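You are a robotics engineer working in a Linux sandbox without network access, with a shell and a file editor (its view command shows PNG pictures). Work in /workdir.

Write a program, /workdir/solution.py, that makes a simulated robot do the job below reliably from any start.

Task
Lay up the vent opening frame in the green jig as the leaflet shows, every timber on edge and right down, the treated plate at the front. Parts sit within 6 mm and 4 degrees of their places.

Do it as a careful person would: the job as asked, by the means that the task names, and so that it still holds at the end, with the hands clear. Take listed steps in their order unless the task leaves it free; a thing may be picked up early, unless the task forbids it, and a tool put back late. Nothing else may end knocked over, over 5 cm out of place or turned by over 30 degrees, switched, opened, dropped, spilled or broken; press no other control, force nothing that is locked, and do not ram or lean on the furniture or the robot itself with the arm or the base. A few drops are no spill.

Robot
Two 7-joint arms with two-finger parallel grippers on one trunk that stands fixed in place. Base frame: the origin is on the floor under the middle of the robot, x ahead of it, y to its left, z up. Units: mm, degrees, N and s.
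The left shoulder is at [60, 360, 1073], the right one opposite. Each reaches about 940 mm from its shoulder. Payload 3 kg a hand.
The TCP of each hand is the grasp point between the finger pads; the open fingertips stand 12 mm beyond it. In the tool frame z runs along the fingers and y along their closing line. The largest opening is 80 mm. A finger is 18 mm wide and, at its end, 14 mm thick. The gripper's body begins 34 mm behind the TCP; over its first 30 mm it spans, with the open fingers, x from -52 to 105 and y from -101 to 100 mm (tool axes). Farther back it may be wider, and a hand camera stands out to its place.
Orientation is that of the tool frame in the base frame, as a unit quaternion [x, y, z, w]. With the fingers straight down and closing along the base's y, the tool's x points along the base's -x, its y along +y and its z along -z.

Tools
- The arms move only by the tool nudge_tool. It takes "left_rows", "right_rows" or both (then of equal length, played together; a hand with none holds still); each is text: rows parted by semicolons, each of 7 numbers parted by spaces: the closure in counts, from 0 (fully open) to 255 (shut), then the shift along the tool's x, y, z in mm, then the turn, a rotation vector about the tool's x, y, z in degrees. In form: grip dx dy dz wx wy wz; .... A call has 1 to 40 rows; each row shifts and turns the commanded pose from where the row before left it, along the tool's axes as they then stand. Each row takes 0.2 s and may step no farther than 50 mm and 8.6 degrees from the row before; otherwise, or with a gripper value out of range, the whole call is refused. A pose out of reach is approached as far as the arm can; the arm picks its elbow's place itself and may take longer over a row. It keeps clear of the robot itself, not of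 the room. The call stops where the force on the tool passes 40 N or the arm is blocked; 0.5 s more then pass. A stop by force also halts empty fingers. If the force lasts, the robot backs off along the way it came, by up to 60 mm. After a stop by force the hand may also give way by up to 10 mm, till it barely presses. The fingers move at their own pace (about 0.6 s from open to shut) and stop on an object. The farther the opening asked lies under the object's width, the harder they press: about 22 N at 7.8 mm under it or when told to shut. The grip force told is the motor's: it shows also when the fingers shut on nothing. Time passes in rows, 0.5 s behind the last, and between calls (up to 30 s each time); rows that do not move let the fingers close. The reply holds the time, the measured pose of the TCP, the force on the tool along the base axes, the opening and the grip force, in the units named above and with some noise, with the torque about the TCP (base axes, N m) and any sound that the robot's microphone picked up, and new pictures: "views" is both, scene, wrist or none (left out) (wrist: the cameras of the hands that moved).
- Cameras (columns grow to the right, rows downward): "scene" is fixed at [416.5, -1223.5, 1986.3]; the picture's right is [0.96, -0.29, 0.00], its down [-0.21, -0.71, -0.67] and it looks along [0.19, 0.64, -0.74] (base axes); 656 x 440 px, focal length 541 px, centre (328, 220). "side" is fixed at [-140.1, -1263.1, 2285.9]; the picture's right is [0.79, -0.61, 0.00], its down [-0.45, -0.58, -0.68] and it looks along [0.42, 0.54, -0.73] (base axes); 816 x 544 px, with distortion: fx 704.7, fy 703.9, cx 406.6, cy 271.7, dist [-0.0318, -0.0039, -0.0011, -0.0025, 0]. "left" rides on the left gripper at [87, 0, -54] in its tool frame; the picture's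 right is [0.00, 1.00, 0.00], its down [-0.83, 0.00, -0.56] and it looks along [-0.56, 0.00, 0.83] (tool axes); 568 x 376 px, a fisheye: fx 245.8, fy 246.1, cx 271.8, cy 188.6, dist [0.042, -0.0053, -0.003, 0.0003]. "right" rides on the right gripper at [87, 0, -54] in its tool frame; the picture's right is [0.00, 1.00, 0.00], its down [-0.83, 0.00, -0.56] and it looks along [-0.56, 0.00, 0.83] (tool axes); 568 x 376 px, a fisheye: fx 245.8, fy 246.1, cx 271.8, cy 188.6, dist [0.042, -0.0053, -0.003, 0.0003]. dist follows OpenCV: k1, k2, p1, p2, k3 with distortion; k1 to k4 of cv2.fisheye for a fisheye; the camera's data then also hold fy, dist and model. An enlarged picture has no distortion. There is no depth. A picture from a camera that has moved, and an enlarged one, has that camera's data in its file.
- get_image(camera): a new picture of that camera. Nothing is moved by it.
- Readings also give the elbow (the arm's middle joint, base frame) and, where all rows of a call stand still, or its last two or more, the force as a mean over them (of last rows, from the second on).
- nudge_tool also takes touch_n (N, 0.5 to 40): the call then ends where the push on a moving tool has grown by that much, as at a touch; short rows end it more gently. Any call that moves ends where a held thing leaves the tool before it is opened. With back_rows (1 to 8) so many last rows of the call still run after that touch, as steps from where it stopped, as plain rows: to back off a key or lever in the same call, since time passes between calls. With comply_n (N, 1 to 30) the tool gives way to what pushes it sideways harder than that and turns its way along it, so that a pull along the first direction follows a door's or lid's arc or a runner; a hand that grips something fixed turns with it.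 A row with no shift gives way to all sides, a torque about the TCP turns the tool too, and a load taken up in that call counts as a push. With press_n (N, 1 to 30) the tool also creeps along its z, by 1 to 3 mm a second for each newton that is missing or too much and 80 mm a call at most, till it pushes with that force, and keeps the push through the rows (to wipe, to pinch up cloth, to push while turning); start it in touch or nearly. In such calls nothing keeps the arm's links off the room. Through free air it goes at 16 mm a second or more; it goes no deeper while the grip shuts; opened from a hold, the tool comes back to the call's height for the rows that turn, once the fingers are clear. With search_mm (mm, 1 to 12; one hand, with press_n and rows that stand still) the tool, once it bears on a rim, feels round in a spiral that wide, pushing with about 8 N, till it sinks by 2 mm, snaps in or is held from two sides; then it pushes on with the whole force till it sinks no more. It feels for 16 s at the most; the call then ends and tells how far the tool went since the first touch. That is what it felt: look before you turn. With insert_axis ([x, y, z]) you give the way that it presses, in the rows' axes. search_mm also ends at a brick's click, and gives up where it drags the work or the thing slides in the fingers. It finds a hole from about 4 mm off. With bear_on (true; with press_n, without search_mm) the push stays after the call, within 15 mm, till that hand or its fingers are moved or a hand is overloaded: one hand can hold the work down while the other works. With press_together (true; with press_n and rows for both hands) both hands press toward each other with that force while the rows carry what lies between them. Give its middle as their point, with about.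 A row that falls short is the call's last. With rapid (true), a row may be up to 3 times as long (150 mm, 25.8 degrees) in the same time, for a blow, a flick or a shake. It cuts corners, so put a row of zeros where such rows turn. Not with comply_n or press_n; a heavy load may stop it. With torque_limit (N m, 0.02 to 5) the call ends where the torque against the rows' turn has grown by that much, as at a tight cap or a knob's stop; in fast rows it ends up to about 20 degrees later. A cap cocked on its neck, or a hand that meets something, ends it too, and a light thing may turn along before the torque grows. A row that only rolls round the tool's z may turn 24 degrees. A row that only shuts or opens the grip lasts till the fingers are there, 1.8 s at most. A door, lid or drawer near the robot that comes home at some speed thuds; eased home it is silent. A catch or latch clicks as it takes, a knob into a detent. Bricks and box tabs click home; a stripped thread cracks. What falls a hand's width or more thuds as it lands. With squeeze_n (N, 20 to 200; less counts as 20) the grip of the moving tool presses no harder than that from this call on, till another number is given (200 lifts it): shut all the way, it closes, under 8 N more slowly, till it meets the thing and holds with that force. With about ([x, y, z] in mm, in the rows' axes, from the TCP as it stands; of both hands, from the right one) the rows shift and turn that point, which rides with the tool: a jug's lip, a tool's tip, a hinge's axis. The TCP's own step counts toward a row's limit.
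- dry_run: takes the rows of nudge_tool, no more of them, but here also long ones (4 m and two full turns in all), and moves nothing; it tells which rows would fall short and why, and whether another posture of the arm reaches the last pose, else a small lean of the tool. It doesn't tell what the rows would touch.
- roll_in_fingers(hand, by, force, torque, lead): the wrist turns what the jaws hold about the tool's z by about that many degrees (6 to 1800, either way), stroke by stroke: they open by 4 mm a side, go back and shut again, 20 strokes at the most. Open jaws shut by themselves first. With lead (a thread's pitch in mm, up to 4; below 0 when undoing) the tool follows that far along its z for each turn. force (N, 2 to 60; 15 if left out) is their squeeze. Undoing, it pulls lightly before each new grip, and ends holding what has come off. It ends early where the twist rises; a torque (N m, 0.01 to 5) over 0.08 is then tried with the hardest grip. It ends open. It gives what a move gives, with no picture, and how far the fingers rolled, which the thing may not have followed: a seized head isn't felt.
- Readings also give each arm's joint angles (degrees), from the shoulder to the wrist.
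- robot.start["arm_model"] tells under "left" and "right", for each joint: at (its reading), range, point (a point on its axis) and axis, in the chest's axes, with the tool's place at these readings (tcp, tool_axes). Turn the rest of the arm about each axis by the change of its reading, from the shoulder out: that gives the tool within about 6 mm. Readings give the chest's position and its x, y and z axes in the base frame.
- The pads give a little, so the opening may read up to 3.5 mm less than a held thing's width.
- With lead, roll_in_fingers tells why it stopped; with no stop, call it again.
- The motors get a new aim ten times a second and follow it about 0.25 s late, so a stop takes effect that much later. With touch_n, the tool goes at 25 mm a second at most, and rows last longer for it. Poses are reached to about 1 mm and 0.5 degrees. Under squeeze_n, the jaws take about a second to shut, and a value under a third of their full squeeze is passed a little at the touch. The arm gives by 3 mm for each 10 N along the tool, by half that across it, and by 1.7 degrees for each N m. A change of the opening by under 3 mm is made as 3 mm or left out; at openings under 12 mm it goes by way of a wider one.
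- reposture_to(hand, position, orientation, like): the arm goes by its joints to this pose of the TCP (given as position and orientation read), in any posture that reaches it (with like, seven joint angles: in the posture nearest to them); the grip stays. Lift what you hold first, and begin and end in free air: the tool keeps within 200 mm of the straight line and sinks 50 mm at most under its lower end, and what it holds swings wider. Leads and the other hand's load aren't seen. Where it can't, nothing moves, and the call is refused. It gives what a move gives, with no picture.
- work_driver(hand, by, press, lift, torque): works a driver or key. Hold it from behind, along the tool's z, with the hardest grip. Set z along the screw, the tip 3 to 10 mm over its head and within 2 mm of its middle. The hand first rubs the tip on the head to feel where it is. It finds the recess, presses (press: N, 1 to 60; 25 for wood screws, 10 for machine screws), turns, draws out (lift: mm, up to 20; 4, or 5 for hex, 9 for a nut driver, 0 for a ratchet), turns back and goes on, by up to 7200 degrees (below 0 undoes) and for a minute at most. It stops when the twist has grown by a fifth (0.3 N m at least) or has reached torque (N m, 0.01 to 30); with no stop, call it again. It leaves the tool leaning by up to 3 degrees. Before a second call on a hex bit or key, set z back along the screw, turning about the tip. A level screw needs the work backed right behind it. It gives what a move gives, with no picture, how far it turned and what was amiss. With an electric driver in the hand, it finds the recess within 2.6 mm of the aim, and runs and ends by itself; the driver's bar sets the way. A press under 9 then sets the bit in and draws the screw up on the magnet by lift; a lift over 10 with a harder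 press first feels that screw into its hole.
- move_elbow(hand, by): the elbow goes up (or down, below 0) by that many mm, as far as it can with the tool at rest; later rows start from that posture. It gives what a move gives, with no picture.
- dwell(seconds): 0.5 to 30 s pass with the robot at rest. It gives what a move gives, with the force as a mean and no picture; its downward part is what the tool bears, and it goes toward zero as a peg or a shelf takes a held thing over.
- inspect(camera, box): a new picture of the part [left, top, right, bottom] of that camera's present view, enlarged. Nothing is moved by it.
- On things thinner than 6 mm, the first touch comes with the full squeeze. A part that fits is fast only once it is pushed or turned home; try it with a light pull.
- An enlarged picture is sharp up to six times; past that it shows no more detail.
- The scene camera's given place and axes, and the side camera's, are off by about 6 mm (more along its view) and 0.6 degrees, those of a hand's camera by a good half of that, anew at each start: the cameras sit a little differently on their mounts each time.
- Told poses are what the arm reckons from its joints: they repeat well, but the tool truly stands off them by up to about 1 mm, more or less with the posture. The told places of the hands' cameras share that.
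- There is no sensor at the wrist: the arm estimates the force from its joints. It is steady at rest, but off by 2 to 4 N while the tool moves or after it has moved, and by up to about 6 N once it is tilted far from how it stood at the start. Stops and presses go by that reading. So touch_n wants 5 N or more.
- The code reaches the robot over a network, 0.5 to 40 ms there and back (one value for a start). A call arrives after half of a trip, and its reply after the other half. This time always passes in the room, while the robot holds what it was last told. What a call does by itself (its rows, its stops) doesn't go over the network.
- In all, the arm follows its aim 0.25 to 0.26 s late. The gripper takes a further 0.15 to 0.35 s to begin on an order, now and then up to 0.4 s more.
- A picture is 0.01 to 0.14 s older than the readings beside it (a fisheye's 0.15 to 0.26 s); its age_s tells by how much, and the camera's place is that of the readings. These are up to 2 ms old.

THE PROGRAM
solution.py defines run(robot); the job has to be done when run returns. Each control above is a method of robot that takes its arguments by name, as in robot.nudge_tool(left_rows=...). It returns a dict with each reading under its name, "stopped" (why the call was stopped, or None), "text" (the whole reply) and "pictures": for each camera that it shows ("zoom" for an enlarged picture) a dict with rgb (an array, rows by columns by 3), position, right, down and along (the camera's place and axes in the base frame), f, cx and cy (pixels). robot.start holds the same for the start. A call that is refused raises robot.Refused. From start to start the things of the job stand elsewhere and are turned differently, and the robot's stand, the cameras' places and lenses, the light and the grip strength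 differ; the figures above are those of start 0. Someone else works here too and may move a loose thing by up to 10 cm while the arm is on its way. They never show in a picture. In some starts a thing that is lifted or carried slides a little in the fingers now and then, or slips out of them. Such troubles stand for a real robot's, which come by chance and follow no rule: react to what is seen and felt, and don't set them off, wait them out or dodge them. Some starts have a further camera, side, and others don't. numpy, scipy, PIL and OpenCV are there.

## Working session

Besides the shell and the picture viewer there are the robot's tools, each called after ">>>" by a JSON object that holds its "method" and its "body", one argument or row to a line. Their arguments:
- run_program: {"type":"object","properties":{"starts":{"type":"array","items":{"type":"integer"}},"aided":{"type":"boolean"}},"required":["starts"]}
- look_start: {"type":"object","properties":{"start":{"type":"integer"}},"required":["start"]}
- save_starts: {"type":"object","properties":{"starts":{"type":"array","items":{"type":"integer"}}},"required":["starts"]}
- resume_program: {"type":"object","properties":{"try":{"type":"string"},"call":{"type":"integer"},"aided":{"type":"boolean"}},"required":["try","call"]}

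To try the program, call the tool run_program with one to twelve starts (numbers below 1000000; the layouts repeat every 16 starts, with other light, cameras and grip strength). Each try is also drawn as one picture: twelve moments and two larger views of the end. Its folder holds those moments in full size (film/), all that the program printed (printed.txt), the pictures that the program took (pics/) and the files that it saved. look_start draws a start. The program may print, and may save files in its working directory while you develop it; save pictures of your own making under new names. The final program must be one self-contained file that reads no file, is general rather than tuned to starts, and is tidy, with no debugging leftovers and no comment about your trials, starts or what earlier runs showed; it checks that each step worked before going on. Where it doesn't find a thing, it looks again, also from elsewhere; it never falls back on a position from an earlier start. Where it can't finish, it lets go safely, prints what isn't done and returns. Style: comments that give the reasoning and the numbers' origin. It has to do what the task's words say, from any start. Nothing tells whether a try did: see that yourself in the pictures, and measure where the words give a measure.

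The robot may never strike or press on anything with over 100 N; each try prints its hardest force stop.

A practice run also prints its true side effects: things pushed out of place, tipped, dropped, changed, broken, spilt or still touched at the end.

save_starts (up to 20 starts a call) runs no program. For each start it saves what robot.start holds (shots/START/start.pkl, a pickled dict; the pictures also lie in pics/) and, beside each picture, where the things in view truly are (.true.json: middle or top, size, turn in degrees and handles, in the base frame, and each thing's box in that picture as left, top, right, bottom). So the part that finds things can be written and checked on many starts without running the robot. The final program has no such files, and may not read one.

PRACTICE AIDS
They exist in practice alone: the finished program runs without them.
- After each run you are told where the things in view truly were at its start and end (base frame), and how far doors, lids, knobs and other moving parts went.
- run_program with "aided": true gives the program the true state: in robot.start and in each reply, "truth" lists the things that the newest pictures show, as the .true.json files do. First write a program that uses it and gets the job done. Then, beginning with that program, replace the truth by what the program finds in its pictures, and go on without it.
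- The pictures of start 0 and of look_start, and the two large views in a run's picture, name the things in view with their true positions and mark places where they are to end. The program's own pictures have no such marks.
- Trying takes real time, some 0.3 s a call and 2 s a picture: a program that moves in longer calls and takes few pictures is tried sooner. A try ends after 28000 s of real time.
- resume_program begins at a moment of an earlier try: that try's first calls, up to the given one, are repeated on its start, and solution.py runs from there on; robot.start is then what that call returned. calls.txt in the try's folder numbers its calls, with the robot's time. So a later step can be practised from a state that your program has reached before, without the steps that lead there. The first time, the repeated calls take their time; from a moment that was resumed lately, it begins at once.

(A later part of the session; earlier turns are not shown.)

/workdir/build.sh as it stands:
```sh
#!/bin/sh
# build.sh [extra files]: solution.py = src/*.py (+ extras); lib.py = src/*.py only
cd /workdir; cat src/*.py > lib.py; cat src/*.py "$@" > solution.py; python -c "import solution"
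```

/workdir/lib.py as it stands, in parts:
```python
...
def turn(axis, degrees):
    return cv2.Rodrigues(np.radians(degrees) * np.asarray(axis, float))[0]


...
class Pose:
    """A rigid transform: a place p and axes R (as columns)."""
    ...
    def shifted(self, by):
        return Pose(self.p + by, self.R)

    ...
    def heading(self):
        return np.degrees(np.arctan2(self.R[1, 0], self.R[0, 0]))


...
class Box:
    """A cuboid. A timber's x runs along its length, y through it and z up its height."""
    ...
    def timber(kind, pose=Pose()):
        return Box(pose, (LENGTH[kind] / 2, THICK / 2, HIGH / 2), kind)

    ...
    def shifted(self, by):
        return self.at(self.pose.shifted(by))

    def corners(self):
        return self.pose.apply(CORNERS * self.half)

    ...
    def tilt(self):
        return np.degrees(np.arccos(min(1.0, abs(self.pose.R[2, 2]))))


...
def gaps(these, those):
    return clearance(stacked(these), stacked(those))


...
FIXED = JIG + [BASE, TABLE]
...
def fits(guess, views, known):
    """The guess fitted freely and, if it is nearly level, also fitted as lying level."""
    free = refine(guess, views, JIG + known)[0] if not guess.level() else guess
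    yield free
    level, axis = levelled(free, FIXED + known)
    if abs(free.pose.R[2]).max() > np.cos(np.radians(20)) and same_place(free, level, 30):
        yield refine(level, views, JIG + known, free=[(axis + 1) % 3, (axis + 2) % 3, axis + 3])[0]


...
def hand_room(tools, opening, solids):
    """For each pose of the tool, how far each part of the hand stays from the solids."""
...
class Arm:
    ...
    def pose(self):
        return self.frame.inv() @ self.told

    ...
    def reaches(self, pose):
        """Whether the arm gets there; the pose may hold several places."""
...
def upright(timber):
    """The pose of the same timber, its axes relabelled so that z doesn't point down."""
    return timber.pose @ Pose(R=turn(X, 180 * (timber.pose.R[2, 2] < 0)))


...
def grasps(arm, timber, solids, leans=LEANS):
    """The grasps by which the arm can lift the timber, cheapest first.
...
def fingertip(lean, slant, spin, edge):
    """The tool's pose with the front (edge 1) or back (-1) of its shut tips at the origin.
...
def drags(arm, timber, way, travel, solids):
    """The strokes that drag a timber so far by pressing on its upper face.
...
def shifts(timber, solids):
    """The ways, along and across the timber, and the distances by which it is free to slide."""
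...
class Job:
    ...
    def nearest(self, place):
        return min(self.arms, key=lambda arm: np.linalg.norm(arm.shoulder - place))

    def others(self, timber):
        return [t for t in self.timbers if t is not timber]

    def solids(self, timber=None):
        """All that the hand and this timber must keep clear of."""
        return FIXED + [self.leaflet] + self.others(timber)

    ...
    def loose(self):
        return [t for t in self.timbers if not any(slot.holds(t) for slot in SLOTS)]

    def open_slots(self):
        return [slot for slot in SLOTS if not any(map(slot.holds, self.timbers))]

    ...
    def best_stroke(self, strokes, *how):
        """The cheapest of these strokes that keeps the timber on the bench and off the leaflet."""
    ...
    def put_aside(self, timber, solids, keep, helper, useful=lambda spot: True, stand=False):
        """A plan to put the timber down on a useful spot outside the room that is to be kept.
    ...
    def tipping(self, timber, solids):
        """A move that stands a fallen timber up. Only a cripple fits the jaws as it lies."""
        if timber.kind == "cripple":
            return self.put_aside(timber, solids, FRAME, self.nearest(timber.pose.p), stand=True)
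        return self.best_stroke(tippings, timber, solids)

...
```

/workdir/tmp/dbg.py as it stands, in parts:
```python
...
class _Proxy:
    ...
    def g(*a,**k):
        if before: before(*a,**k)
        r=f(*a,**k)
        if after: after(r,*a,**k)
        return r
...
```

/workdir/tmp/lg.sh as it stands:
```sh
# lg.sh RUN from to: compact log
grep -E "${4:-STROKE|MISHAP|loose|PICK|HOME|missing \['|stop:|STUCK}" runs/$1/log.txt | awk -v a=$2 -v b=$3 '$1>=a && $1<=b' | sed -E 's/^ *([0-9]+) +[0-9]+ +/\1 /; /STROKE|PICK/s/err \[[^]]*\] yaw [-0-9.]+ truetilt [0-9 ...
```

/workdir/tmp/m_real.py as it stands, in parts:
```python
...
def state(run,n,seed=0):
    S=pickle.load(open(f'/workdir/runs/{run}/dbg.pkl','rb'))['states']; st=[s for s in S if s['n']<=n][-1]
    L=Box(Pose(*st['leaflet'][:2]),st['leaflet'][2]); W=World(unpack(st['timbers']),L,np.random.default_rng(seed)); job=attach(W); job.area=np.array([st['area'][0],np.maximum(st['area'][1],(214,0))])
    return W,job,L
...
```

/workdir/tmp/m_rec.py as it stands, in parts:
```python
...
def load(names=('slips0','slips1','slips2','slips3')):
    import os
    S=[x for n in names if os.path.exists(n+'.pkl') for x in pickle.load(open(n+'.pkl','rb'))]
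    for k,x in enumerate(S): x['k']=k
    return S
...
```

>>> {"method": "run_program", "body": {
  "starts": [300,301,302,303,304,305,306,307,308,309,310,311],
  "aided": true
}}

```text
start 300: the program ran to its end; ended at 1160 s after 653 calls; force stops 0; side effects: none; picture: runs/055_start300/film.png
truly, at the start (base frame, mm): treated sole plate middle [751.0, 264.0, 844.0], turned -2.0 degrees; top plate middle [745.0, -565.0, 844.0], turned -3.0 degrees; king stud middle [647.0, 185.0, 844.0], turned 7.0 degrees; king stud middle [818.0, -465.0, 844.0], turned 0.0 degrees; header piece middle [789.0, 334.0, 844.0], turned 0.0 degrees; header piece middle [698.0, -653.0, 844.0], turned 0.0 degrees; jack stud middle [560.0, 426.0, 844.0], turned -13.0 degrees; jack stud middle [919.0, 440.0, 844.0], turned -18.0 degrees; cripple block middle [850.0, 187.0, 844.0], turned -14.0 degrees; cripple block middle [612.0, -469.0, 844.0], turned -1.0 degrees; cripple block middle [486.0, -488.0, 844.0], turned -6.0 degrees; rough sill middle [747.0, -711.0, 844.0], turned 1.0 degrees
truly, at the end (base frame, mm): treated sole plate middle [548.0, -150.0, 862.0], turned 90.0 degrees; top plate middle [873.0, -149.0, 862.0], turned 90.0 degrees; king stud middle [711.0, 73.0, 862.0], turned 0.0 degrees; king stud middle [710.0, -372.0, 862.0], turned 0.0 degrees; header piece middle [796.0, -149.0, 862.0], turned 90.0 degrees; header piece middle [834.0, -149.0, 862.0], turned 90.0 degrees; jack stud middle [670.0, 35.0, 862.0], turned 0.0 degrees; jack stud middle [671.0, -332.0, 862.0], turned 0.0 degrees; cripple block middle [1008.0, 210.0, 819.0], turned -110.0 degrees; cripple block middle [603.0, -294.0, 862.0], turned -1.0 degrees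; cripple block middle [603.0, -5.0, 862.0], turned 0.0 degrees; rough sill middle [747.0, -711.0, 844.0], turned 1.0 degrees
Looking again, as a timber slipped from the fingers
Looking again, as a timber slipped from the fingers
Looking again, as a timber slipped from the fingers
Looking again, as FORCED drop
Looking again, as FORCED drop
Looking again, as FORCED drop
Stopped, as no cripple can be got to its place
Not in place: cripple, sill
[100] MISHAP a timber slipped from the fingers [ 41. 414. 108.]
[131] MISHAP a timber slipped from the fingers [ 41. 414. 104.]
[162] MISHAP a timber slipped from the fingers [ 41. 413.  95.]
[416] MISHAP FORCED drop [-77. 475. 157.]
[452] MISHAP FORCED drop [-75. 473. 157.]
[629] MISHAP FORCED drop [ 33. 189. 160.]
[649] STUCK no cripple can be got to its place
[653] END 1068s real, 142 views, open 2

start 301: the program ran to its end; ended at 1840 s after 1039 calls; force stops 0; side effects: none; picture: runs/055_start301/film.png
truly, at the start (base frame, mm): treated sole plate middle [704.0, 265.0, 844.0], turned 0.0 degrees; top plate middle [732.0, -538.0, 844.0], turned 0.0 degrees; king stud middle [651.0, 188.0, 844.0], turned -4.0 degrees; king stud middle [849.0, -461.0, 844.0], turned 0.0 degrees; header piece middle [732.0, 334.0, 844.0], turned -3.0 degrees; header piece middle [763.0, -601.0, 844.0], turned -2.0 degrees; jack stud middle [610.0, 461.0, 844.0], turned 16.0 degrees; jack stud middle [879.0, 433.0, 844.0], turned 20.0 degrees; cripple block middle [913.0, 172.0, 844.0], turned -6.0 degrees; cripple block middle [629.0, -461.0, 844.0], turned 0.0 degrees; cripple block middle [523.0, -478.0, 844.0], turned 11.0 degrees; rough sill middle [624.0, -740.0, 844.0], turned 13.0 degrees
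truly, at the end (base frame, mm): 
Looking again, as FORCED drop
Looking again, as FORCED drop
Looking again, as FORCED drop
Looking again, as FORCED drop
Looking again, as others may have shifted where a timber was lifted
Stopped, as no cripple can be got to its place
Not in place: cripple, sill
[304] MISHAP FORCED drop [-13. 220. 173.]
[615] MISHAP FORCED drop [ -77. -162.  161.]
[647] MISHAP FORCED drop [ -80. -184.  160.]
[819] MISHAP FORCED drop [-36. 390. 153.]
[1000] MISHAP others may have shifted where a timber was lifted [ -68. -335.   53.]
[1036] STUCK no cripple can be got to its place
[1039] END 1572s real, 223 views, open 2

start 302: the program ran to its end; ended at 1812 s after 1033 calls; force stops 0; side effects: none; picture: runs/055_start302/film.png
truly, at the start (base frame, mm): treated sole plate middle [699.0, 250.0, 844.0], turned 1.0 degrees; top plate middle [840.0, -547.0, 844.0], turned 1.0 degrees; king stud middle [600.0, 189.0, 844.0], turned -1.0 degrees; king stud middle [829.0, -472.0, 844.0], turned 1.0 degrees; header piece middle [645.0, 350.0, 844.0], turned 0.0 degrees; header piece middle [813.0, -627.0, 844.0], turned 6.0 degrees; jack stud middle [602.0, 417.0, 844.0], turned -2.0 degrees; jack stud middle [878.0, 444.0, 844.0], turned -7.0 degrees; cripple block middle [873.0, 189.0, 844.0], turned 5.0 degrees; cripple block middle [615.0, -483.0, 844.0], turned 7.0 degrees; cripple block middle [508.0, -543.0, 844.0], turned -9.0 degrees; rough sill middle [706.0, -735.0, 844.0], turned 5.0 degrees
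truly, at the end (base frame, mm): 
Looking again, as a timber slipped from the fingers
Looking again, as FORCED drop
Looking again, as FORCED drop
Looking again, as a timber doesn't sit as it should
Looking again, as a timber slipped from the fingers
Looking again, as a timber slipped from the fingers
Looking again, as a timber slipped from the fingers
Looking again, as a timber slipped from the fingers
The frame is laid up.
[438] MISHAP FORCED drop [ 15. 136. 173.]
[540] MISHAP FORCED drop [-56. 309. 167.]
[658] MISHAP a timber doesn't sit as it should [ -39. -183.   44.]
[734] MISHAP a timber slipped from the fingers [ -96. -332.  127.]
[801] MISHAP a timber slipped from the fingers [ -82. -390.   65.]
[839] MISHAP a timber slipped from the fingers [-141. -374.   49.]
[982] MISHAP a timber slipped from the fingers [  -5. -585.  163.]
[1033] END 1525s real, 222 views, open 0

start 303: the program ran to its end; ended at 1094 s after 609 calls; force stops 0; side effects: none; picture: runs/055_start303/film.png
truly, at the start (base frame, mm): treated sole plate middle [770.0, 258.0, 844.0], turned 4.0 degrees; top plate middle [774.0, -551.0, 844.0], turned 2.0 degrees; king stud middle [640.0, 178.0, 844.0], turned -1.0 degrees; king stud middle [826.0, -473.0, 844.0], turned -1.0 degrees; header piece middle [700.0, 347.0, 844.0], turned 2.0 degrees; header piece middle [768.0, -645.0, 844.0], turned 2.0 degrees; jack stud middle [560.0, 448.0, 844.0], turned -18.0 degrees; jack stud middle [857.0, 454.0, 844.0], turned 28.0 degrees; cripple block middle [873.0, 173.0, 844.0], turned 1.0 degrees; cripple block middle [609.0, -481.0, 844.0], turned -9.0 degrees; cripple block middle [480.0, -497.0, 844.0], turned -2.0 degrees; rough sill middle [768.0, -729.0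, 844.0], turned -8.0 degrees
truly, at the end (base frame, mm): treated sole plate middle [548.0, -150.0, 862.0], turned -90.0 degrees; top plate middle [872.0, -149.0, 862.0], turned 90.0 degrees; king stud middle [711.0, 73.0, 862.0], turned 0.0 degrees; king stud middle [711.0, -372.0, 862.0], turned 0.0 degrees; header piece middle [795.0, -150.0, 862.0], turned 90.0 degrees; header piece middle [833.0, -149.0, 862.0], turned 90.0 degrees; jack stud middle [671.0, 35.0, 862.0], turned 0.0 degrees; jack stud middle [671.0, -333.0, 862.0], turned 0.0 degrees; cripple block middle [602.0, -149.0, 862.0], turned 0.0 degrees; cripple block middle [602.0, -6.0, 862.0], turned 0.0 degrees; cripple block middle [602.0, -294.0, 862.0], turned 0.0 degrees; rough sill middle [659.0, -148.0, 862.0], turned 90.0 degrees
Looking again, as FORCED drop
Looking again, as FORCED drop
The frame is laid up.
[400] MISHAP FORCED drop [ -83. -227.  160.]
[520] MISHAP FORCED drop [  44. -511.  161.]
[609] END 999s real, 131 views, open 0

start 304: the program ran to its end; ended at 1310 s after 727 calls; force stops 0; side effects: none; picture: runs/055_start304/film.png
truly, at the start (base frame, mm): treated sole plate middle [708.0, 263.0, 844.0], turned -3.0 degrees; top plate middle [742.0, -559.0, 844.0], turned -3.0 degrees; king stud middle [598.0, 177.0, 844.0], turned 6.0 degrees; king stud middle [819.0, -468.0, 844.0], turned 2.0 degrees; header piece middle [763.0, 343.0, 844.0], turned 3.0 degrees; header piece middle [740.0, -649.0, 844.0], turned 1.0 degrees; jack stud middle [610.0, 456.0, 844.0], turned -19.0 degrees; jack stud middle [834.0, 454.0, 844.0], turned 10.0 degrees; cripple block middle [798.0, 178.0, 844.0], turned 1.0 degrees; cripple block middle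 [599.0, -474.0, 844.0], turned -1.0 degrees; cripple block middle [508.0, -478.0, 844.0], turned 17.0 degrees; rough sill middle [778.0, -731.0, 844.0], turned -4.0 degrees
truly, at the end (base frame, mm): treated sole plate middle [548.0, -150.0, 862.0], turned -90.0 degrees; top plate middle [872.0, -150.0, 862.0], turned 90.0 degrees; king stud middle [710.0, 73.0, 862.0], turned 0.0 degrees; king stud middle [710.0, -372.0, 862.0], turned 0.0 degrees; header piece middle [796.0, -150.0, 862.0], turned 90.0 degrees; header piece middle [834.0, -150.0, 862.0], turned 90.0 degrees; jack stud middle [672.0, 33.0, 862.0], turned 0.0 degrees; jack stud middle [671.0, -333.0, 862.0], turned 0.0 degrees; cripple block middle [602.0, -6.0, 862.0], turned 0.0 degrees; cripple block middle [603.0, -150.0, 862.0], turned 0.0 degrees; cripple block middle [602.0, -295.0, 862.0], turned 0.0 degrees; rough sill middle [659.0, -150.0, 862.0], turned 90.0 degrees
Looking again, as FORCED drop
Looking again, as FORCED drop
Looking again, as FORCED drop
Looking again, as FORCED drop
The frame is laid up.
[268] MISHAP FORCED drop [-27. 435.  74.]
[503] MISHAP FORCED drop [ -97. -132.  160.]
[562] MISHAP FORCED drop [-64. -56. 140.]
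[620] MISHAP FORCED drop [-95. 128. 160.]
[727] END 1170s real, 152 views, open 0

start 305: the program ran to its end; ended at 1296 s after 722 calls; force stops 0; side effects: none; picture: runs/055_start305/film.png
truly, at the start (base frame, mm): treated sole plate middle [705.0, 259.0, 844.0], turned 4.0 degrees; top plate middle [785.0, -572.0, 844.0], turned 1.0 degrees; king stud middle [632.0, 174.0, 844.0], turned 0.0 degrees; king stud middle [817.0, -485.0, 844.0], turned 1.0 degrees; header piece middle [695.0, 355.0, 844.0], turned 0.0 degrees; header piece middle [664.0, -647.0, 844.0], turned 1.0 degrees; jack stud middle [574.0, 449.0, 844.0], turned 3.0 degrees; jack stud middle [816.0, 427.0, 844.0], turned 3.0 degrees; cripple block middle [828.0, 172.0, 844.0], turned 4.0 degrees; cripple block middle [613.0, -476.0, 844.0], turned -4.0 degrees; cripple block middle [482.0, -486.0, 844.0], turned -4.0 degrees; rough sill middle [775.0, -755.0, 844.0], turned 11.0 degrees
truly, at the end (base frame, mm): treated sole plate middle [548.0, -150.0, 862.0], turned -90.0 degrees; top plate middle [873.0, -149.0, 862.0], turned 90.0 degrees; king stud middle [711.0, 73.0, 862.0], turned 0.0 degrees; king stud middle [711.0, -370.0, 862.0], turned 0.0 degrees; header piece middle [796.0, -149.0, 862.0], turned 90.0 degrees; header piece middle [834.0, -149.0, 862.0], turned 90.0 degrees; jack stud middle [674.0, -332.0, 862.0], turned 0.0 degrees; jack stud middle [672.0, 35.0, 862.0], turned 0.0 degrees; cripple block middle [602.0, -7.0, 862.0], turned 0.0 degrees; cripple block middle [603.0, -294.0, 862.0], turned 0.0 degrees; cripple block middle [603.0, -151.0, 862.0], turned 180.0 degrees; rough sill middle [659.0, -149.0, 862.0], turned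 90.0 degrees
Looking again, as FORCED drop
Looking again, as FORCED drop
Looking again, as FORCED drop
The frame is laid up.
[433] MISHAP FORCED drop [ 43. 252. 158.]
[467] MISHAP FORCED drop [ -85. -165.  160.]
[584] MISHAP FORCED drop [  -4. -236.  170.]
[722] END 1165s real, 154 views, open 0

start 306: the program ran to its end; ended at 1359 s after 764 calls; force stops 0; side effects: none; picture: runs/055_start306/film.png
truly, at the start (base frame, mm): treated sole plate middle [714.0, 256.0, 844.0], turned 2.0 degrees; top plate middle [780.0, -575.0, 844.0], turned 1.0 degrees; king stud middle [611.0, 177.0, 844.0], turned 3.0 degrees; king stud middle [813.0, -479.0, 844.0], turned 9.0 degrees; header piece middle [782.0, 331.0, 844.0], turned 1.0 degrees; header piece middle [710.0, -652.0, 844.0], turned 1.0 degrees; jack stud middle [599.0, 449.0, 844.0], turned 23.0 degrees; jack stud middle [860.0, 439.0, 844.0], turned -14.0 degrees; cripple block middle [916.0, 190.0, 844.0], turned -1.0 degrees; cripple block middle [592.0, -484.0, 844.0], turned -2.0 degrees; cripple block middle [485.0, -455.0, 844.0], turned -8.0 degrees; rough sill middle [735.0, -746.0, 844.0], turned 6.0 degrees
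truly, at the end (base frame, mm): treated sole plate middle [548.0, -151.0, 862.0], turned -90.0 degrees; top plate middle [873.0, -151.0, 862.0], turned 90.0 degrees; king stud middle [711.0, 72.0, 862.0], turned 0.0 degrees; king stud middle [712.0, -372.0, 862.0], turned 0.0 degrees; header piece middle [796.0, -150.0, 862.0], turned 90.0 degrees; header piece middle [834.0, -150.0, 862.0], turned 90.0 degrees; jack stud middle [671.0, -334.0, 862.0], turned 0.0 degrees; jack stud middle [672.0, 33.0, 862.0], turned 0.0 degrees; cripple block middle [603.0, -150.0, 862.0], turned 1.0 degrees; cripple block middle [603.0, -295.0, 862.0], turned 0.0 degrees; cripple block middle [602.0, -6.0, 862.0], turned 0.0 degrees; rough sill middle [659.0, -151.0, 862.0], turned 90.0 degrees
Looking again, as FORCED drop
Looking again, as FORCED drop
Looking again, as FORCED drop
Looking again, as FORCED drop
The frame is laid up.
[100] MISHAP FORCED drop [ 52. 487. 139.]
[346] MISHAP FORCED drop [-53. 254. 171.]
[445] MISHAP FORCED drop [-66. 412. 161.]
[481] MISHAP FORCED drop [ 59. 390. 162.]
[764] END 1204s real, 161 views, open 0

start 307: the program ran to its end; ended at 1436 s after 794 calls; force stops 0; side effects: none; picture: runs/055_start307/film.png
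truly, at the start (base frame, mm): treated sole plate middle [742.0, 255.0, 844.0], turned 2.0 degrees; top plate middle [807.0, -550.0, 844.0], turned 2.0 degrees; king stud middle [617.0, 169.0, 844.0], turned 3.0 degrees; king stud middle [845.0, -464.0, 844.0], turned 3.0 degrees; header piece middle [711.0, 345.0, 844.0], turned 2.0 degrees; header piece middle [769.0, -628.0, 844.0], turned 0.0 degrees; jack stud middle [565.0, 454.0, 844.0], turned 6.0 degrees; jack stud middle [846.0, 451.0, 844.0], turned 15.0 degrees; cripple block middle [866.0, 185.0, 844.0], turned 1.0 degrees; cripple block middle [600.0, -484.0, 844.0], turned 5.0 degrees; cripple block middle [511.0, -533.0, 844.0], turned 3.0 degrees; rough sill middle [636.0, -754.0, 844.0], turned 11.0 degrees
truly, at the end (base frame, mm): 
Looking again, as FORCED drop
Looking again, as FORCED drop
Looking again, as FORCED drop
Looking again, as FORCED drop
The frame is laid up.
[318] MISHAP FORCED drop [-57. 329. 165.]
[418] MISHAP FORCED drop [-69. 372.  75.]
[476] MISHAP FORCED drop [-104.  165.  170.]
[581] MISHAP FORCED drop [ -82. -225.  161.]
[794] END 1270s real, 167 views, open 0

start 308: the program ran to its end; ended at 1198 s after 657 calls; force stops 0; side effects: none; picture: runs/055_start308/film.png
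truly, at the start (base frame, mm): treated sole plate middle [814.0, 255.0, 844.0], turned -2.0 degrees; top plate middle [725.0, -543.0, 844.0], turned 1.0 degrees; king stud middle [608.0, 193.0, 844.0], turned 0.0 degrees; king stud middle [820.0, -484.0, 844.0], turned 0.0 degrees; header piece middle [650.0, 337.0, 844.0], turned 1.0 degrees; header piece middle [703.0, -641.0, 844.0], turned -1.0 degrees; jack stud middle [605.0, 451.0, 844.0], turned 16.0 degrees; jack stud middle [860.0, 409.0, 844.0], turned 2.0 degrees; cripple block middle [829.0, 182.0, 844.0], turned 0.0 degrees; cripple block middle [605.0, -476.0, 844.0], turned 2.0 degrees; cripple block middle [513.0, -476.0, 844.0], turned 12.0 degrees; rough sill middle [697.0, -755.0, 844.0], turned 3.0 degrees
truly, at the end (base frame, mm): treated sole plate middle [548.0, -150.0, 862.0], turned -90.0 degrees; top plate middle [872.0, -150.0, 862.0], turned 90.0 degrees; king stud middle [710.0, 73.0, 862.0], turned 0.0 degrees; king stud middle [711.0, -373.0, 862.0], turned 0.0 degrees; header piece middle [796.0, -149.0, 862.0], turned -90.0 degrees; header piece middle [834.0, -149.0, 862.0], turned 90.0 degrees; jack stud middle [673.0, -333.0, 862.0], turned 0.0 degrees; jack stud middle [672.0, 34.0, 862.0], turned 0.0 degrees; cripple block middle [602.0, -6.0, 862.0], turned 0.0 degrees; cripple block middle [603.0, -149.0, 862.0], turned 0.0 degrees; cripple block middle [603.0, -294.0, 862.0], turned 0.0 degrees; rough sill middle [659.0, -150.0, 862.0], turned 90.0 degrees
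Looking again, as a timber slipped from the fingers
Looking again, as FORCED drop
Looking again, as FORCED drop
The frame is laid up.
[288] MISHAP a timber slipped from the fingers [-119.  355.  119.]
[402] MISHAP FORCED drop [ 56. 371. 164.]
[436] MISHAP FORCED drop [ 52. 344. 171.]
[657] END 1092s real, 139 views, open 0

start 309: the program ran to its end; ended at 1112 s after 622 calls; force stops 0; side effects: none; picture: runs/055_start309/film.png
truly, at the start (base frame, mm): treated sole plate middle [768.0, 262.0, 844.0], turned -1.0 degrees; top plate middle [734.0, -561.0, 844.0], turned -3.0 degrees; king stud middle [634.0, 177.0, 844.0], turned 6.0 degrees; king stud middle [829.0, -491.0, 844.0], turned -1.0 degrees; header piece middle [687.0, 349.0, 844.0], turned -1.0 degrees; header piece middle [717.0, -626.0, 844.0], turned 0.0 degrees; jack stud middle [600.0, 447.0, 844.0], turned -4.0 degrees; jack stud middle [932.0, 429.0, 844.0], turned -4.0 degrees; cripple block middle [843.0, 194.0, 844.0], turned -2.0 degrees; cripple block middle [624.0, -466.0, 844.0], turned -8.0 degrees; cripple block middle [517.0, -496.0, 844.0], turned 1.0 degrees; rough sill middle [649.0, -697.0, 844.0], turned -3.0 degrees
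truly, at the end (base frame, mm): treated sole plate middle [548.0, -150.0, 862.0], turned -90.0 degrees; top plate middle [873.0, -151.0, 862.0], turned -90.0 degrees; king stud middle [711.0, 72.0, 862.0], turned 0.0 degrees; king stud middle [711.0, -372.0, 862.0], turned 0.0 degrees; header piece middle [795.0, -149.0, 862.0], turned 90.0 degrees; header piece middle [833.0, -149.0, 862.0], turned 90.0 degrees; jack stud middle [672.0, 34.0, 862.0], turned 0.0 degrees; jack stud middle [671.0, -333.0, 862.0], turned 0.0 degrees; cripple block middle [602.0, -5.0, 862.0], turned 0.0 degrees; cripple block middle [687.0, -488.0, 819.0], turned -62.0 degrees; cripple block middle [602.0, -294.0, 862.0], turned 0.0 degrees; rough sill middle [649.0, -697.0, 844.0], turned -3.0 degrees
Looking again, as FORCED drop
Looking again, as FORCED drop
Looking again, as a timber slipped from the fingers
Looking again, as others may have shifted where a timber was lifted
Stopped, as no cripple can be got to its place
Not in place: cripple, sill
[319] MISHAP FORCED drop [-58. 328. 166.]
[433] MISHAP FORCED drop [ -78. -181.  161.]
[464] MISHAP a timber slipped from the fingers [-193. -346.   85.]
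[596] MISHAP others may have shifted where a timber was lifted [-73. 323.  59.]
[618] STUCK no cripple can be got to its place
[622] END 1015s real, 134 views, open 2

start 310: the program ran to its end; ended at 1237 s after 716 calls; force stops 0; side effects: none; picture: runs/055_start310/film.png
truly, at the start (base frame, mm): treated sole plate middle [790.0, 253.0, 844.0], turned 2.0 degrees; top plate middle [769.0, -552.0, 844.0], turned 3.0 degrees; king stud middle [602.0, 187.0, 844.0], turned -1.0 degrees; king stud middle [821.0, -481.0, 844.0], turned 1.0 degrees; header piece middle [736.0, 337.0, 844.0], turned 0.0 degrees; header piece middle [677.0, -639.0, 844.0], turned -3.0 degrees; jack stud middle [566.0, 408.0, 844.0], turned -4.0 degrees; jack stud middle [790.0, 400.0, 844.0], turned 2.0 degrees; cripple block middle [917.0, 164.0, 844.0], turned 4.0 degrees; cripple block middle [596.0, -461.0, 844.0], turned -1.0 degrees; cripple block middle [505.0, -478.0, 844.0], turned 1.0 degrees; rough sill middle [749.0, -743.0, 844.0], turned -2.0 degrees
truly, at the end (base frame, mm): treated sole plate middle [548.0, -150.0, 862.0], turned -90.0 degrees; top plate middle [873.0, -149.0, 862.0], turned 90.0 degrees; king stud middle [711.0, 73.0, 862.0], turned 0.0 degrees; king stud middle [712.0, -373.0, 862.0], turned 0.0 degrees; header piece middle [796.0, -149.0, 862.0], turned 90.0 degrees; header piece middle [834.0, -150.0, 862.0], turned 90.0 degrees; jack stud middle [672.0, -333.0, 862.0], turned 0.0 degrees; jack stud middle [671.0, 34.0, 862.0], turned 0.0 degrees; cripple block middle [901.0, 200.0, 819.0], turned 2.0 degrees; cripple block middle [602.0, -295.0, 862.0], turned 0.0 degrees; cripple block middle [602.0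, -5.0, 862.0], turned 0.0 degrees; rough sill middle [749.0, -743.0, 844.0], turned -2.0 degrees
Looking again, as FORCED drop
Looking again, as FORCED drop
Looking again, as FORCED drop
Looking again, as FORCED drop
Looking again, as a timber isn't where it was
Looking again, as a timber isn't where it was
Stopped, as no cripple can be got to its place
Not in place: cripple, sill
[100] MISHAP FORCED drop [114. 321.  75.]
[136] MISHAP FORCED drop [116. 333.  74.]
[302] MISHAP FORCED drop [  42. -189.  166.]
[375] MISHAP FORCED drop [  82. -105.  169.]
[414] MISHAP a timber isn't where it was [  81. -222.  134.]
[688] MISHAP a timber isn't where it was [190. 344.  26.]
[712] STUCK no cripple can be got to its place
[716] END 1134s real, 157 views, open 2

start 311: the program ran to its end; ended at 1682 s after 947 calls; force stops 0; side effects: vf jack2 on the floor; picture: runs/055_start311/film.png
truly, at the start (base frame, mm): treated sole plate middle [698.0, 257.0, 844.0], turned 0.0 degrees; top plate middle [751.0, -553.0, 844.0], turned 1.0 degrees; king stud middle [604.0, 180.0, 844.0], turned -1.0 degrees; king stud middle [838.0, -483.0, 844.0], turned -1.0 degrees; header piece middle [697.0, 322.0, 844.0], turned 3.0 degrees; header piece middle [767.0, -638.0, 844.0], turned 0.0 degrees; jack stud middle [549.0, 446.0, 844.0], turned 13.0 degrees; jack stud middle [819.0, 451.0, 844.0], turned 26.0 degrees; cripple block middle [836.0, 189.0, 844.0], turned 1.0 degrees; cripple block middle [614.0, -475.0, 844.0], turned -10.0 degrees; cripple block middle [490.0, -478.0, 844.0], turned -16.0 degrees; rough sill middle [716.0, -728.0, 844.0], turned 8.0 degrees
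truly, at the end (base frame, mm): treated sole plate middle [548.0, -150.0, 862.0], turned -90.0 degrees; top plate middle [873.0, -149.0, 862.0], turned 90.0 degrees; king stud middle [710.0, 73.0, 862.0], turned 0.0 degrees; king stud middle [713.0, -372.0, 862.0], turned 0.0 degrees; header piece middle [796.0, -150.0, 862.0], turned 90.0 degrees; header piece middle [834.0, -150.0, 862.0], turned 90.0 degrees; jack stud middle [671.0, 35.0, 862.0], turned 0.0 degrees; jack stud middle [412.0, -85.0, 19.0], turned -110.0 degrees; cripple block middle [836.0, 189.0, 844.0], turned 1.0 degrees; cripple block middle [614.0, -475.0, 844.0], turned -10.0 degrees; cripple block middle [490.0, -478.0, 844.0], turned -16.0 degrees; rough sill middle [717.0, -752.0, 844.0], turned 0.0 degrees
Looking again, as FORCED drop
Looking again, as FORCED drop
Looking again, as FORCED drop
Looking again, as the fingers didn't find the timber's sides
Stopped, as not found: jack stud
Not in place: jack stud, cripple, cripple, cripple, sill
[228] MISHAP FORCED drop [  74. -193.  165.]
[346] MISHAP FORCED drop [  79. -126.  173.]
[600] MISHAP FORCED drop [-154.  122.  160.]
[682] MISHAP the fingers didn't find the timber's sides [ 86. 148. 136.]
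[944] STUCK not found: jack stud
[947] END 1498s real, 222 views, open 5
```

```bash
cd /workdir; sh tmp/lg.sh 055_start309 430 700; echo; sh tmp/lg.sh 055_start310 500 800; cat tmp/m_why.py
```

```text
433 MISHAP FORCED drop [-78 -181 161]
453 loose cripple [-10 -330 1] h117 t90 err [-4 -0 0] yaw 0 truetilt 90
453 PICK right cripple [-193 -345 26] h0 t0 d12 L0 u0 o80 r0 -> slot [-76 -140 162]
464 stop: stopped in row 5 (right hand): the held thing left the tool; the commanded pose is now the measured one [2 1 -0]
464 MISHAP a timber slipped from the fingers [-193 -346 85]
482 loose cripple [-8 -330 1] h117 t90 err [-2 -0 0] yaw 0 truetilt 90
482 loose cripple [-193 -345 26] h1 t0 err [-0 0 0] yaw 0 truetilt 0
482 PICK right cripple [-193 -345 26] h1 t0 d12 L0 u0 o80 r0 -> slot [-76 -140 162]
499 HOME right cripple [-80 -144 44] h180 t0 err [2 -1 0] yaw 0 truetilt 0
511 STROKE right drag cost 8 cripple [-8 -330 1] h117 t90 from [-0 -320 36] to [-18 -329 36]
526 stop: stopped in row 11 (right hand): the force on the tool changed by as much as was asked; the commanded pose now [2 -1 1]
546 loose cripple [-24 -338 2] h-61 t89 err [-1 -0 1] yaw 0 truetilt 90
546 PICK left cripple [131 343 26] h-3 t0 d18 L8 u0 o80 r0 -> bench [-73 322 26]
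565 PICK left cripple [-72 322 26] h0 t0 d12 L0 u0 o80 r0 -> slot [-76 140 162]
583 HOME right cripple [-80 144 44] h180 t0 err [3 -1 0] yaw 0 truetilt 0
596 MISHAP others may have shifted where a timber was lifted [-73 323 59]
618 loose cripple [-24 -338 2] h-61 t89 err [-1 -0 1] yaw 0 truetilt 90
618 STUCK no cripple can be got to its place

529 PICK left jack stud [79 549 26] h1 t0 d12 L0 u0 o52 r0 -> slot [-39 179 174]
560 PICK left jack stud [-144 557 26] h176 t0 d18 L0 u0 o52 r0 -> bench [-86 352 26]
578 stop: stopped in row 9 (left hand): the force on the tool changed by as much as was asked; the commanded pose now li [-2 -2 -2]
580 PICK right jack stud [-85 353 26] h180 t0 d12 L-5 u0 o52 r0 -> slot [-39 -179 174]
611 PICK right cripple [-114 -310 26] h-1 t0 d12 L0 u0 o76 r0 -> slot [-76 -140 162]
631 HOME right cripple [-80 -144 44] h180 t0 err [0 1 0] yaw 0 truetilt 0
643 PICK right cripple [-205 -327 26] h1 t0 d18 L0 u0 o80 r0 -> slot [-76 140 162]
660 HOME right cripple [-80 144 44] h180 t0 err [3 -1 0] yaw 0 truetilt 0
672 PICK left cripple [191 345 25] h1 t41 d18 L-15 u0 o52 r0 -> slot [-103 0 162]
688 MISHAP a timber isn't where it was [190 344 26]
712 loose cripple [190 350 1] h-178 t90 err [-0 0 -0] yaw -0 truetilt 90
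712 STUCK no cripple can be got to its place
from m_real import *
import lib
W,job,L=state(sys.argv[1],int(sys.argv[2]))
S=pickle.load(open(f'/workdir/runs/{sys.argv[1]}/dbg.pkl','rb'))['states']
for t in job.timbers: t.pose=upright(t)
for t in job.loose(): print('  ',t.kind,t.pose.p.round(),round(t.pose.heading()),round(t.tilt()))
print(job.area)
so=job.solve; depth=[0]
def solve(timbers,slots,keep,busy=(),*a):
    f=sys._getframe(1).f_locals
    print(' '*depth[0],'solve',[(t.kind,t.pose.p.round()[:2].tolist()) for t in timbers],len(slots),'for',describe(f['move'],None) if 'gone' in f else '', [round(gaps([t],f['move'].room()).min()) for t in timbers] if 'gone' in f else '',f['move'].cost if 'gone' in f else '',flush=True)
    depth[0]+=2; r=so(timbers,slots,keep,busy,*a); depth[0]-=2; return r
job.solve=solve
for job.patience in (50,95,200):
    t0=time.time(); mv=job.next_move(); print(job.patience,mv[0] and describe(*mv),round(time.time()-t0))
    if mv[0]: break
tiles([picture(W.truth(),L,(0,0),span=1400,size=800)],cols=1)
```

```bash
cd /workdir && sh tmp/lg.sh 055_start301 610 1100; echo; sh tmp/lg.sh 055_start300 600 700
```

```text
615 MISHAP FORCED drop [-77 -162 161]
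635 loose cripple [-78 -329 1] h46 t90 err [-0 0 -0] yaw -0 truetilt 90
635 PICK right cripple [-187 -328 26] h11 t0 d18 L0 u0 o80 r0 -> slot [-76 -140 162]
647 MISHAP FORCED drop [-80 -184 160]
667 loose cripple [-79 -330 1] h46 t90 err [-1 -0 -0] yaw 0 truetilt 90
667 missing ['cripple']
686 loose cripple [-79 -330 1] h46 t90 err [-1 -0 -0] yaw 0 truetilt 90
686 missing ['cripple']
703 loose cripple [-79 -330 1] h45 t90 err [-1 -0 -0] yaw -0 truetilt 90
703 loose cripple [6 -288 39] h-21 t49 err [-1 -0 2] yaw 1 truetilt 50
703 STROKE right drag cost 8 cripple [6 -288 39] h-21 t49 from [45 -267 84] to [38 -284 84]
736 loose cripple [-84 -334 1] h43 t90 err [-0 -0 -0] yaw -1 truetilt 90
736 loose cripple [6 -288 37] h-22 t49 err [6 16 8] yaw 11 truetilt 64
736 STROKE right drag cost 48 cripple [6 -288 37] h-22 t49 from [46 -266 82] to [38 -285 82]
769 loose cripple [-85 -335 1] h43 t90 err [-0 -0 -0] yaw -0 truetilt 90
769 loose cripple [6 -289 39] h-24 t51 err [7 16 10] yaw 10 truetilt 64
769 STROKE right drag cost 8 cripple [-85 -335 1] h43 t90 from [-90 -323 35] to [-122 -353 35]
784 stop: stopped in row 11 (right hand): the force on the tool changed by as much as was asked; the commanded pose now [0 -1 1]
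804 loose cripple [-116 -362 1] h46 t90 err [-0 0 -0] yaw 0 truetilt 90
804 loose cripple [-2 -306 30] h144 t64 err [-1 -0 1] yaw -0 truetilt 64
804 PICK left cripple [-7 564 26] h-165 t0 d18 L0 u0 o80 r0 -> slot [-76 140 162]
819 MISHAP FORCED drop [-36 390 153]
841 loose cripple [-116 -362 1] h46 t90 err [-0 0 -0] yaw 0 truetilt 90
841 loose cripple [-2 -306 30] h144 t64 err [-1 -0 1] yaw -0 truetilt 64
841 loose cripple [-15 425 1] h-177 t90 err [-0 -0 -0] yaw 0 truetilt 90
841 PICK left cripple [-15 425 1] h-177 t90 d64 L101 u-0 o80 r0 -> bench [-27 429 26]
865 PICK left cripple [-27 429 26] h30 t0 d18 L0 u0 o80 r0 -> slot [-76 140 162]
884 HOME right cripple [-80 144 44] h180 t0 err [0 -1 -5] yaw 0 truetilt 180
897 PICK right cripple [-2 -306 30] h144 t64 d44 L-69 u0 o80 r0 -> bench [72 -365 1]
919 PICK right cripple [-116 -362 1] h46 t90 d44 L80 u-0 o80 r0 -> bench [-67 -380 1]
944 PICK right cripple [-66 -381 1] h90 t90 d54 L101 u-0 o80 r0 -> bench [-67 -335 26]
967 stop: stopped in row 9 (right hand): the force on the tool changed by as much as was asked; the commanded pose now l [-1 -2 0]
969 PICK right cripple [-67 -335 26] h-165 t0 d18 L0 u0 o80 r0 -> slot [-76 -140 162]
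988 HOME right cripple [-80 -144 44] h180 t0 err [-79 162 15] yaw 35 truetilt 64
1000 MISHAP others may have shifted where a timber was lifted [-68 -335 53]
1019 loose jack stud [-37 177 44] h178 t0 err [-0 -5 0] yaw -1 truetilt 0
1019 loose cripple [73 -366 1] h-180 t90 err [-0 -0 0] yaw 0 truetilt 90
1036 STUCK no cripple can be got to its place

603 HOME right cripple [-80 144 44] h180 t0 err [1 0 0] yaw 0 truetilt 0
615 PICK left cripple [139 336 26] h165 t0 d12 L-5 u10 o52 r0 -> slot [-103 0 162]
629 MISHAP FORCED drop [33 189 160]
649 loose cripple [295 358 1] h69 t90 err [-2 -1 -0] yaw -0 truetilt 90
649 STUCK no cripple can be got to its place
```

```bash
cd /workdir && ./build.sh && grep -E "^ *10[0-3][0-9] " runs/055_start301/log.txt | cut -c1-150 | tail -8; cat tmp/m_real.py; cd tmp; export OMP_NUM_THREADS=1; (python m_why.py 055_start309 700 > o1.txt 2>&1 &  python m_why.py 055_start301 1100 > o0.txt 2>&1; wait); cat o1.txt o0.txt | cut -c1-200
```

```text
1019  1798   fit 5 jack stud [-37.7 177.2  44.5] h178.7 t0.0 err [-0.7 -5.8  0.5] yaw -1.3 truetilt 0 clarity 0.30
1019  1798   loose jack stud [-37.7 177.2  44.5] h178.7 t0.0 err [-0.7 -5.8  0.5] yaw -1.3 truetilt 0
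1019  1798   loose cripple [  73.2 -366.2    1. ] h-180.0 t90.0 err [-0.8 -0.2  0. ] yaw 0.0 truetilt 90
1019  1798   missing []
1028  1814   exam jack stud [-37.8 182.9  44.7] h179.9 t1.1 err [-0.8 -0.1  0.7] yaw -0.1 truetilt 0 clarity 0.80
1036  1828   exam cripple [-109.   144.1   45.3] h-179.8 t0.3 err [-1.  -0.9  1.3] yaw 0.2 truetilt 180 clarity 0.95
1036  1828 STUCK no cripple can be got to its place
1039  1840 END 1572s real, 223 views, open 2
# a state of a real run, continued in the mock:  m_real.py RUN CALL [moves] [film]
from mock import *
from m_rec import describe
import traceback
def state(run,n,seed=0):
    S=pickle.load(open(f'/workdir/runs/{run}/dbg.pkl','rb'))['states']; st=[s for s in S if s['n']<=n][-1]
    L=Box(Pose(*st['leaflet'][:2]),st['leaflet'][2]); W=World(unpack(st['timbers']),L,np.random.default_rng(seed)); job=attach(W); job.area=np.array([st['area'][0],np.maximum(st['area'][1],(214,0))])
    return W,job,L
if __name__=='__main__':
    W,job,L=state(sys.argv[1],int(sys.argv[2])); film=[]; nm=job.next_move
    def next_move():
        t0=time.time(); mv=nm()
        if mv[0]:
            print(describe(*mv),f'pat {job.patience} {time.time()-t0:.0f}s',flush=True)
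            film.append(picture(W.truth(),L,mv[0].timber.pose.p[:2]*(0.5,1),span=750,size=400,label=describe(*mv),extra=hand_boxes(mv[0].contact(),0 if isinstance(mv[0],Stroke) else 50)[:2]))
        return mv
    job.next_move=next_move
    for i in range(int(sys.argv[3]) if len(sys.argv)>3 else 6):
        if not job.open_slots(): break
        try: job.advance()
        except Mishap as e: print('!',e); job.withdraw(); job.find_missing(e.place)
        except Stuck as e: print('STUCK',e); break
    print(sum(correct(W)),W.events); tiles(film[:12],cols=min(4,len(film)))
   sill [ -62. -547.   27.] 177 0
   cripple [ -25. -337.    1.] -61 90
[[-173. -547.]
 [ 221.  597.]]
 solve [('cripple', [-25.0, -337.0])] 1 for   
50 rcr>-93,-367 4
   sill [ -87. -591.   27.] 13 0
   cripple [  73. -366.    1.] -180 90
[[-168. -591.]
 [ 214.  611.]]
 solve [('cripple', [73.0, -366.0])] 1 for   
50 None 2
 solve [('cripple', [73.0, -366.0])] 1 for   
95 None 2
 solve [('cripple', [73.0, -366.0])] 1 for   
200 None 2
```

```bash
cd /workdir/tmp && cat > t1.py <<'E'
from m_real import *
def raw_state(run,n):
    W,job,L=state(run,n)
    st=[s for s in pickle.load(open(f'/workdir/runs/{run}/dbg.pkl','rb'))['states'] if s['n']<=n][-1]
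    job.timbers=[Box.timber(k,Pose(p,R)) for k,p,R in st['timbers']]
    for t in job.timbers: t.pose=upright(t)
    return job
for run in sys.argv[1:]:
    job=raw_state(run,9999); job.patience=200
    c=[t for t in job.loose() if t.kind=='cripple'][0]; S=job.solids(c); slots=job.open_slots()[:1]; keep=[s.shaft for s in job.open_slots()]
    print(run,c.pose.p.round(),c.tilt(),c.pose.R.round(2).tolist())
    for arm in job.arms: print(' ',arm.name,'as lying',[(round(g.cost),g.opening) for g in grasps(arm,c,S)[:3]],'steep',[(round(g.cost),g.opening) for g in grasps(arm,c,S,(-45,45))[:3]], 'alone',len(grasps(arm,c,FIXED,(-45,45))))
    print('  tipping',job.tipping(c,S) is not None)
    n=[0,0]
    def useful(spot):
        r=job.tipping(spot,S); n[0]+=1; print('    spot',spot.pose.p.round(),round(spot.pose.heading()),r is not None,[len(grasps(a,spot,S,(-45,45))) for a in job.arms]) if n[0]<8 else 0; return r
    m=job.put_aside(c,S,keep,job.nearest(slots[0].box.pose.p),useful); print('  aside',m and m.goal.p.round(),n)
    print('  shifts',[(w.round(1).tolist(),int(t),job.best_stroke(drags,c,w,t,S) is not None) for w,t in shifts(c,S)])
E
OMP_NUM_THREADS=1 python t1.py 055_start301 055_start309 055_start310 055_start300
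```

```text
055_start301 [  73. -366.    1.] 90.0 [[-1.0, 0.0, -0.0], [-0.0, 0.0, 1.0], [0.0, 1.0, 0.0]]
  right as lying [(3, 80), (3, 80), (5, 80)] steep [] alone 3
  left as lying [] steep [] alone 0
  tipping False
    spot [  72. -366.    1.] 180 False [0, 0]
    spot [  52. -381.    1.] 180 False [0, 0]
    spot [  52. -381.    1.] 180 False [0, 0]
    spot [  72. -366.    1.] 180 False [0, 0]
    spot [  72. -366.    1.] 180 False [0, 0]
    spot [  52. -381.    1.] 180 False [0, 0]
    spot [  12. -366.    1.] 180 False [0, 0]
  aside None [56, 0]
  shifts [([-0.0, 1.0, 0.0], 50, True), ([-0.0, 1.0, 0.0], 20, True), ([-0.0, 1.0, 0.0], 45, True), ([-1.0, -0.0, 0.0], 80, True), ([-1.0, -0.0, 0.0], 20, True), ([-1.0, -0.0, 0.0], 45, True), ([-1.0, -0.0, 0.0], 160, True), ([0.0, -1.0, 0.0], 80, True), ([0.0, -1.0, 0.0], 20, True), ([0.0, -1.0, 0.0], 45, True), ([0.0, -1.0, 0.0], 126, True), ([1.0, 0.0, 0.0], 80, True), ([1.0, 0.0, 0.0], 20, True), ([1.0, 0.0, 0.0], 45, True), ([1.0, 0.0, 0.0], 160, False)]
055_start309 [ -24. -338.    2.] 89.57442504658343 [[0.48, 0.01, 0.88], [-0.88, 0.0, 0.48], [-0.0, -1.0, 0.01]]
  right as lying [(31, 80), (34, 80), (51, 80)] steep [] alone 0
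  left as lying [] steep [] alone 0
  tipping False
    spot [ -33. -367.    1.] -75 False [0, 0]
    spot [ -33. -367.    1.] -75 False [0, 0]
    spot [ -13. -382.    1.] -90 False [0, 0]
    spot [  27. -367.    1.] -75 False [0, 0]
    spot [ -33. -382.    1.] -90 False [0, 0]
    spot [ -13. -382.    1.] -90 False [0, 0]
    spot [  27. -382.    1.] -90 False [0, 0]
  aside None [47, 0]
  shifts [([0.9, 0.5, 0.0], 26, True), ([0.9, 0.5, 0.0], 20, True), ([-0.5, 0.9, 0.0], 14, True), ([-0.9, -0.5, 0.0], 80, True), ([-0.9, -0.5, 0.0], 20, True), ([-0.9, -0.5, 0.0], 45, True), ([-0.9, -0.5, 0.0], 160, True), ([0.5, -0.9, 0.0], 80, True), ([0.5, -0.9, 0.0], 20, True), ([0.5, -0.9, 0.0], 45, True), ([0.5, -0.9, 0.0], 160, True)]
055_start310 [190. 350.   1.] 89.99999999949804 [[-1.0, 0.0, -0.02], [-0.02, -0.0, 1.0], [0.0, 1.0, 0.0]]
  right as lying [] steep [] alone 0
  left as lying [] steep [] alone 0
  tipping False
  aside None [0, 0]
  shifts [([-0.0, 1.0, 0.0], 80, False), ([-0.0, 1.0, 0.0], 20, False), ([-0.0, 1.0, 0.0], 45, False), ([-0.0, 1.0, 0.0], 160, False), ([-1.0, -0.0, 0.0], 80, False), ([-1.0, -0.0, 0.0], 20, False), ([-1.0, -0.0, 0.0], 45, False), ([-1.0, -0.0, 0.0], 160, False), ([0.0, -1.0, 0.0], 34, False), ([0.0, -1.0, 0.0], 20, False), ([1.0, 0.0, 0.0], 20, False), ([1.0, 0.0, 0.0], 45, False), ([1.0, 0.0, 0.0], 62, False)]
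055_start300 [296. 359.   1.] 89.99999999829997 [[0.35, -0.0, -0.94], [0.94, -0.0, 0.35], [-0.0, -1.0, 0.0]]
  right as lying [] steep [] alone 0
  left as lying [] steep [] alone 0
  tipping False
  aside None [0, 0]
  shifts [([-0.9, 0.3, 0.0], 80, False), ([-0.9, 0.3, 0.0], 20, False), ([-0.9, 0.3, 0.0], 45, False), ([-0.9, 0.3, 0.0], 160, False), ([-0.3, -0.9, 0.0], 42, False), ([-0.3, -0.9, 0.0], 20, False), ([0.9, -0.3, 0.0], 80, False), ([0.9, -0.3, 0.0], 20, False), ([0.9, -0.3, 0.0], 45, False), ([0.9, -0.3, 0.0], 160, False), ([0.3, 0.9, 0.0], 80, False), ([0.3, 0.9, 0.0], 20, False), ([0.3, 0.9, 0.0], 45, False), ([0.3, 0.9, 0.0], 160, False)]
```

```bash
cd /workdir/tmp && cat > t2.py <<'E'
import sys; sys.argv=sys.argv[:1]
from t1 import *
job=raw_state('055_start310',9999); job.patience=200
c=[t for t in job.loose() if t.kind=='cripple'][0]; S=job.solids(c); arm=job.arms[1]
print(job.leaflet.corners().round(),job.area,gaps([c],[job.leaflet]))
way=np.array([-1,0,0.]); print(len(list(drags(arm,c,way,80,S))),len(list(drags(arm,c,way,80,FIXED))),len(list(drags(arm,c,way,80,[s for s in S if s is not job.leaflet]))))
for heading,lean,slant in itertools.product((0,90,180,270),(-45,-30,30,45),(-8,8)):
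    frame=Pose(c.pose.p+19*Z,turn(Z,c.pose.heading()+heading)); tip=fingertip(lean,slant,0,np.sign(lean))
    P=frame@tip
    if arm.reaches(P): print(heading,lean,slant,P.R[:,2].round(1),P.R[:,0].round(1),hand_room([P],0,[job.leaflet]).round(),hand_room([P],0,job.others(c)).round(),arm.reaches(P.shifted(70*Z)),arm.reaches(P.shifted(-80*X)))
E
OMP_NUM_THREADS=1 python t2.py
```

```text
[[ 253. -119.  -23.]
 [ 410. -130.  251.]
 [ 283.  320.  -23.]
 [ 441.  309.  251.]
 [ 318. -123.  -61.]
 [ 476. -134.  213.]
 [ 349.  316.  -61.]
 [ 507.  305.  213.]] [[-186. -593.]
 [ 214.  558.]] [[56.]]
0 1 0
0 30 -8 [ 0. -0. -1.] [1. 0. 0.] [[ 46.  47.  46.  47.  55.  78.  97. 112.  36.]] [[95. 81. 97. 76.  0.  1. 69.  1. 35.]] True True
0 30 8 [ 0.  0. -1.] [1. 0. 0.] [[ 48.  46.  48.  45.  50.  73.  90.  91. 162.]] [[116. 102. 123.  91.  10.  10.  77.  -0.   8.]] True True
0 45 8 [ 1.  0. -1.] [1. 0. 1.] [[ 51.  49.  52.  49.  62.  83. 123. 128.  79.]] [[115. 101. 123.  91.  10.  10.  77.  -7. -20.]] True False
180 -45 -8 [ 1.  0. -1.] [-1. -0. -1.] [[ 49.  51.  49.  52.  62.  46. 144.  60.  79.]] [[101. 115.  91. 123.  10.  10.  73.  -8. -20.]] True False
180 -30 -8 [ 0.  0. -1.] [-1. -0. -0.] [[ 46.  48.  45.  48.  50. 101. 143. 120. 162.]] [[102. 116.  91. 123.  10.  11.  73.  -7.   8.]] True True
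180 -30 8 [ 0. -0. -1.] [-1. -0. -0.] [[ 47.  46.  47.  46.  55. 121. 144.  39.  36.]] [[81. 95. 76. 97.  0.  2. 65. -1. 35.]] True True
```

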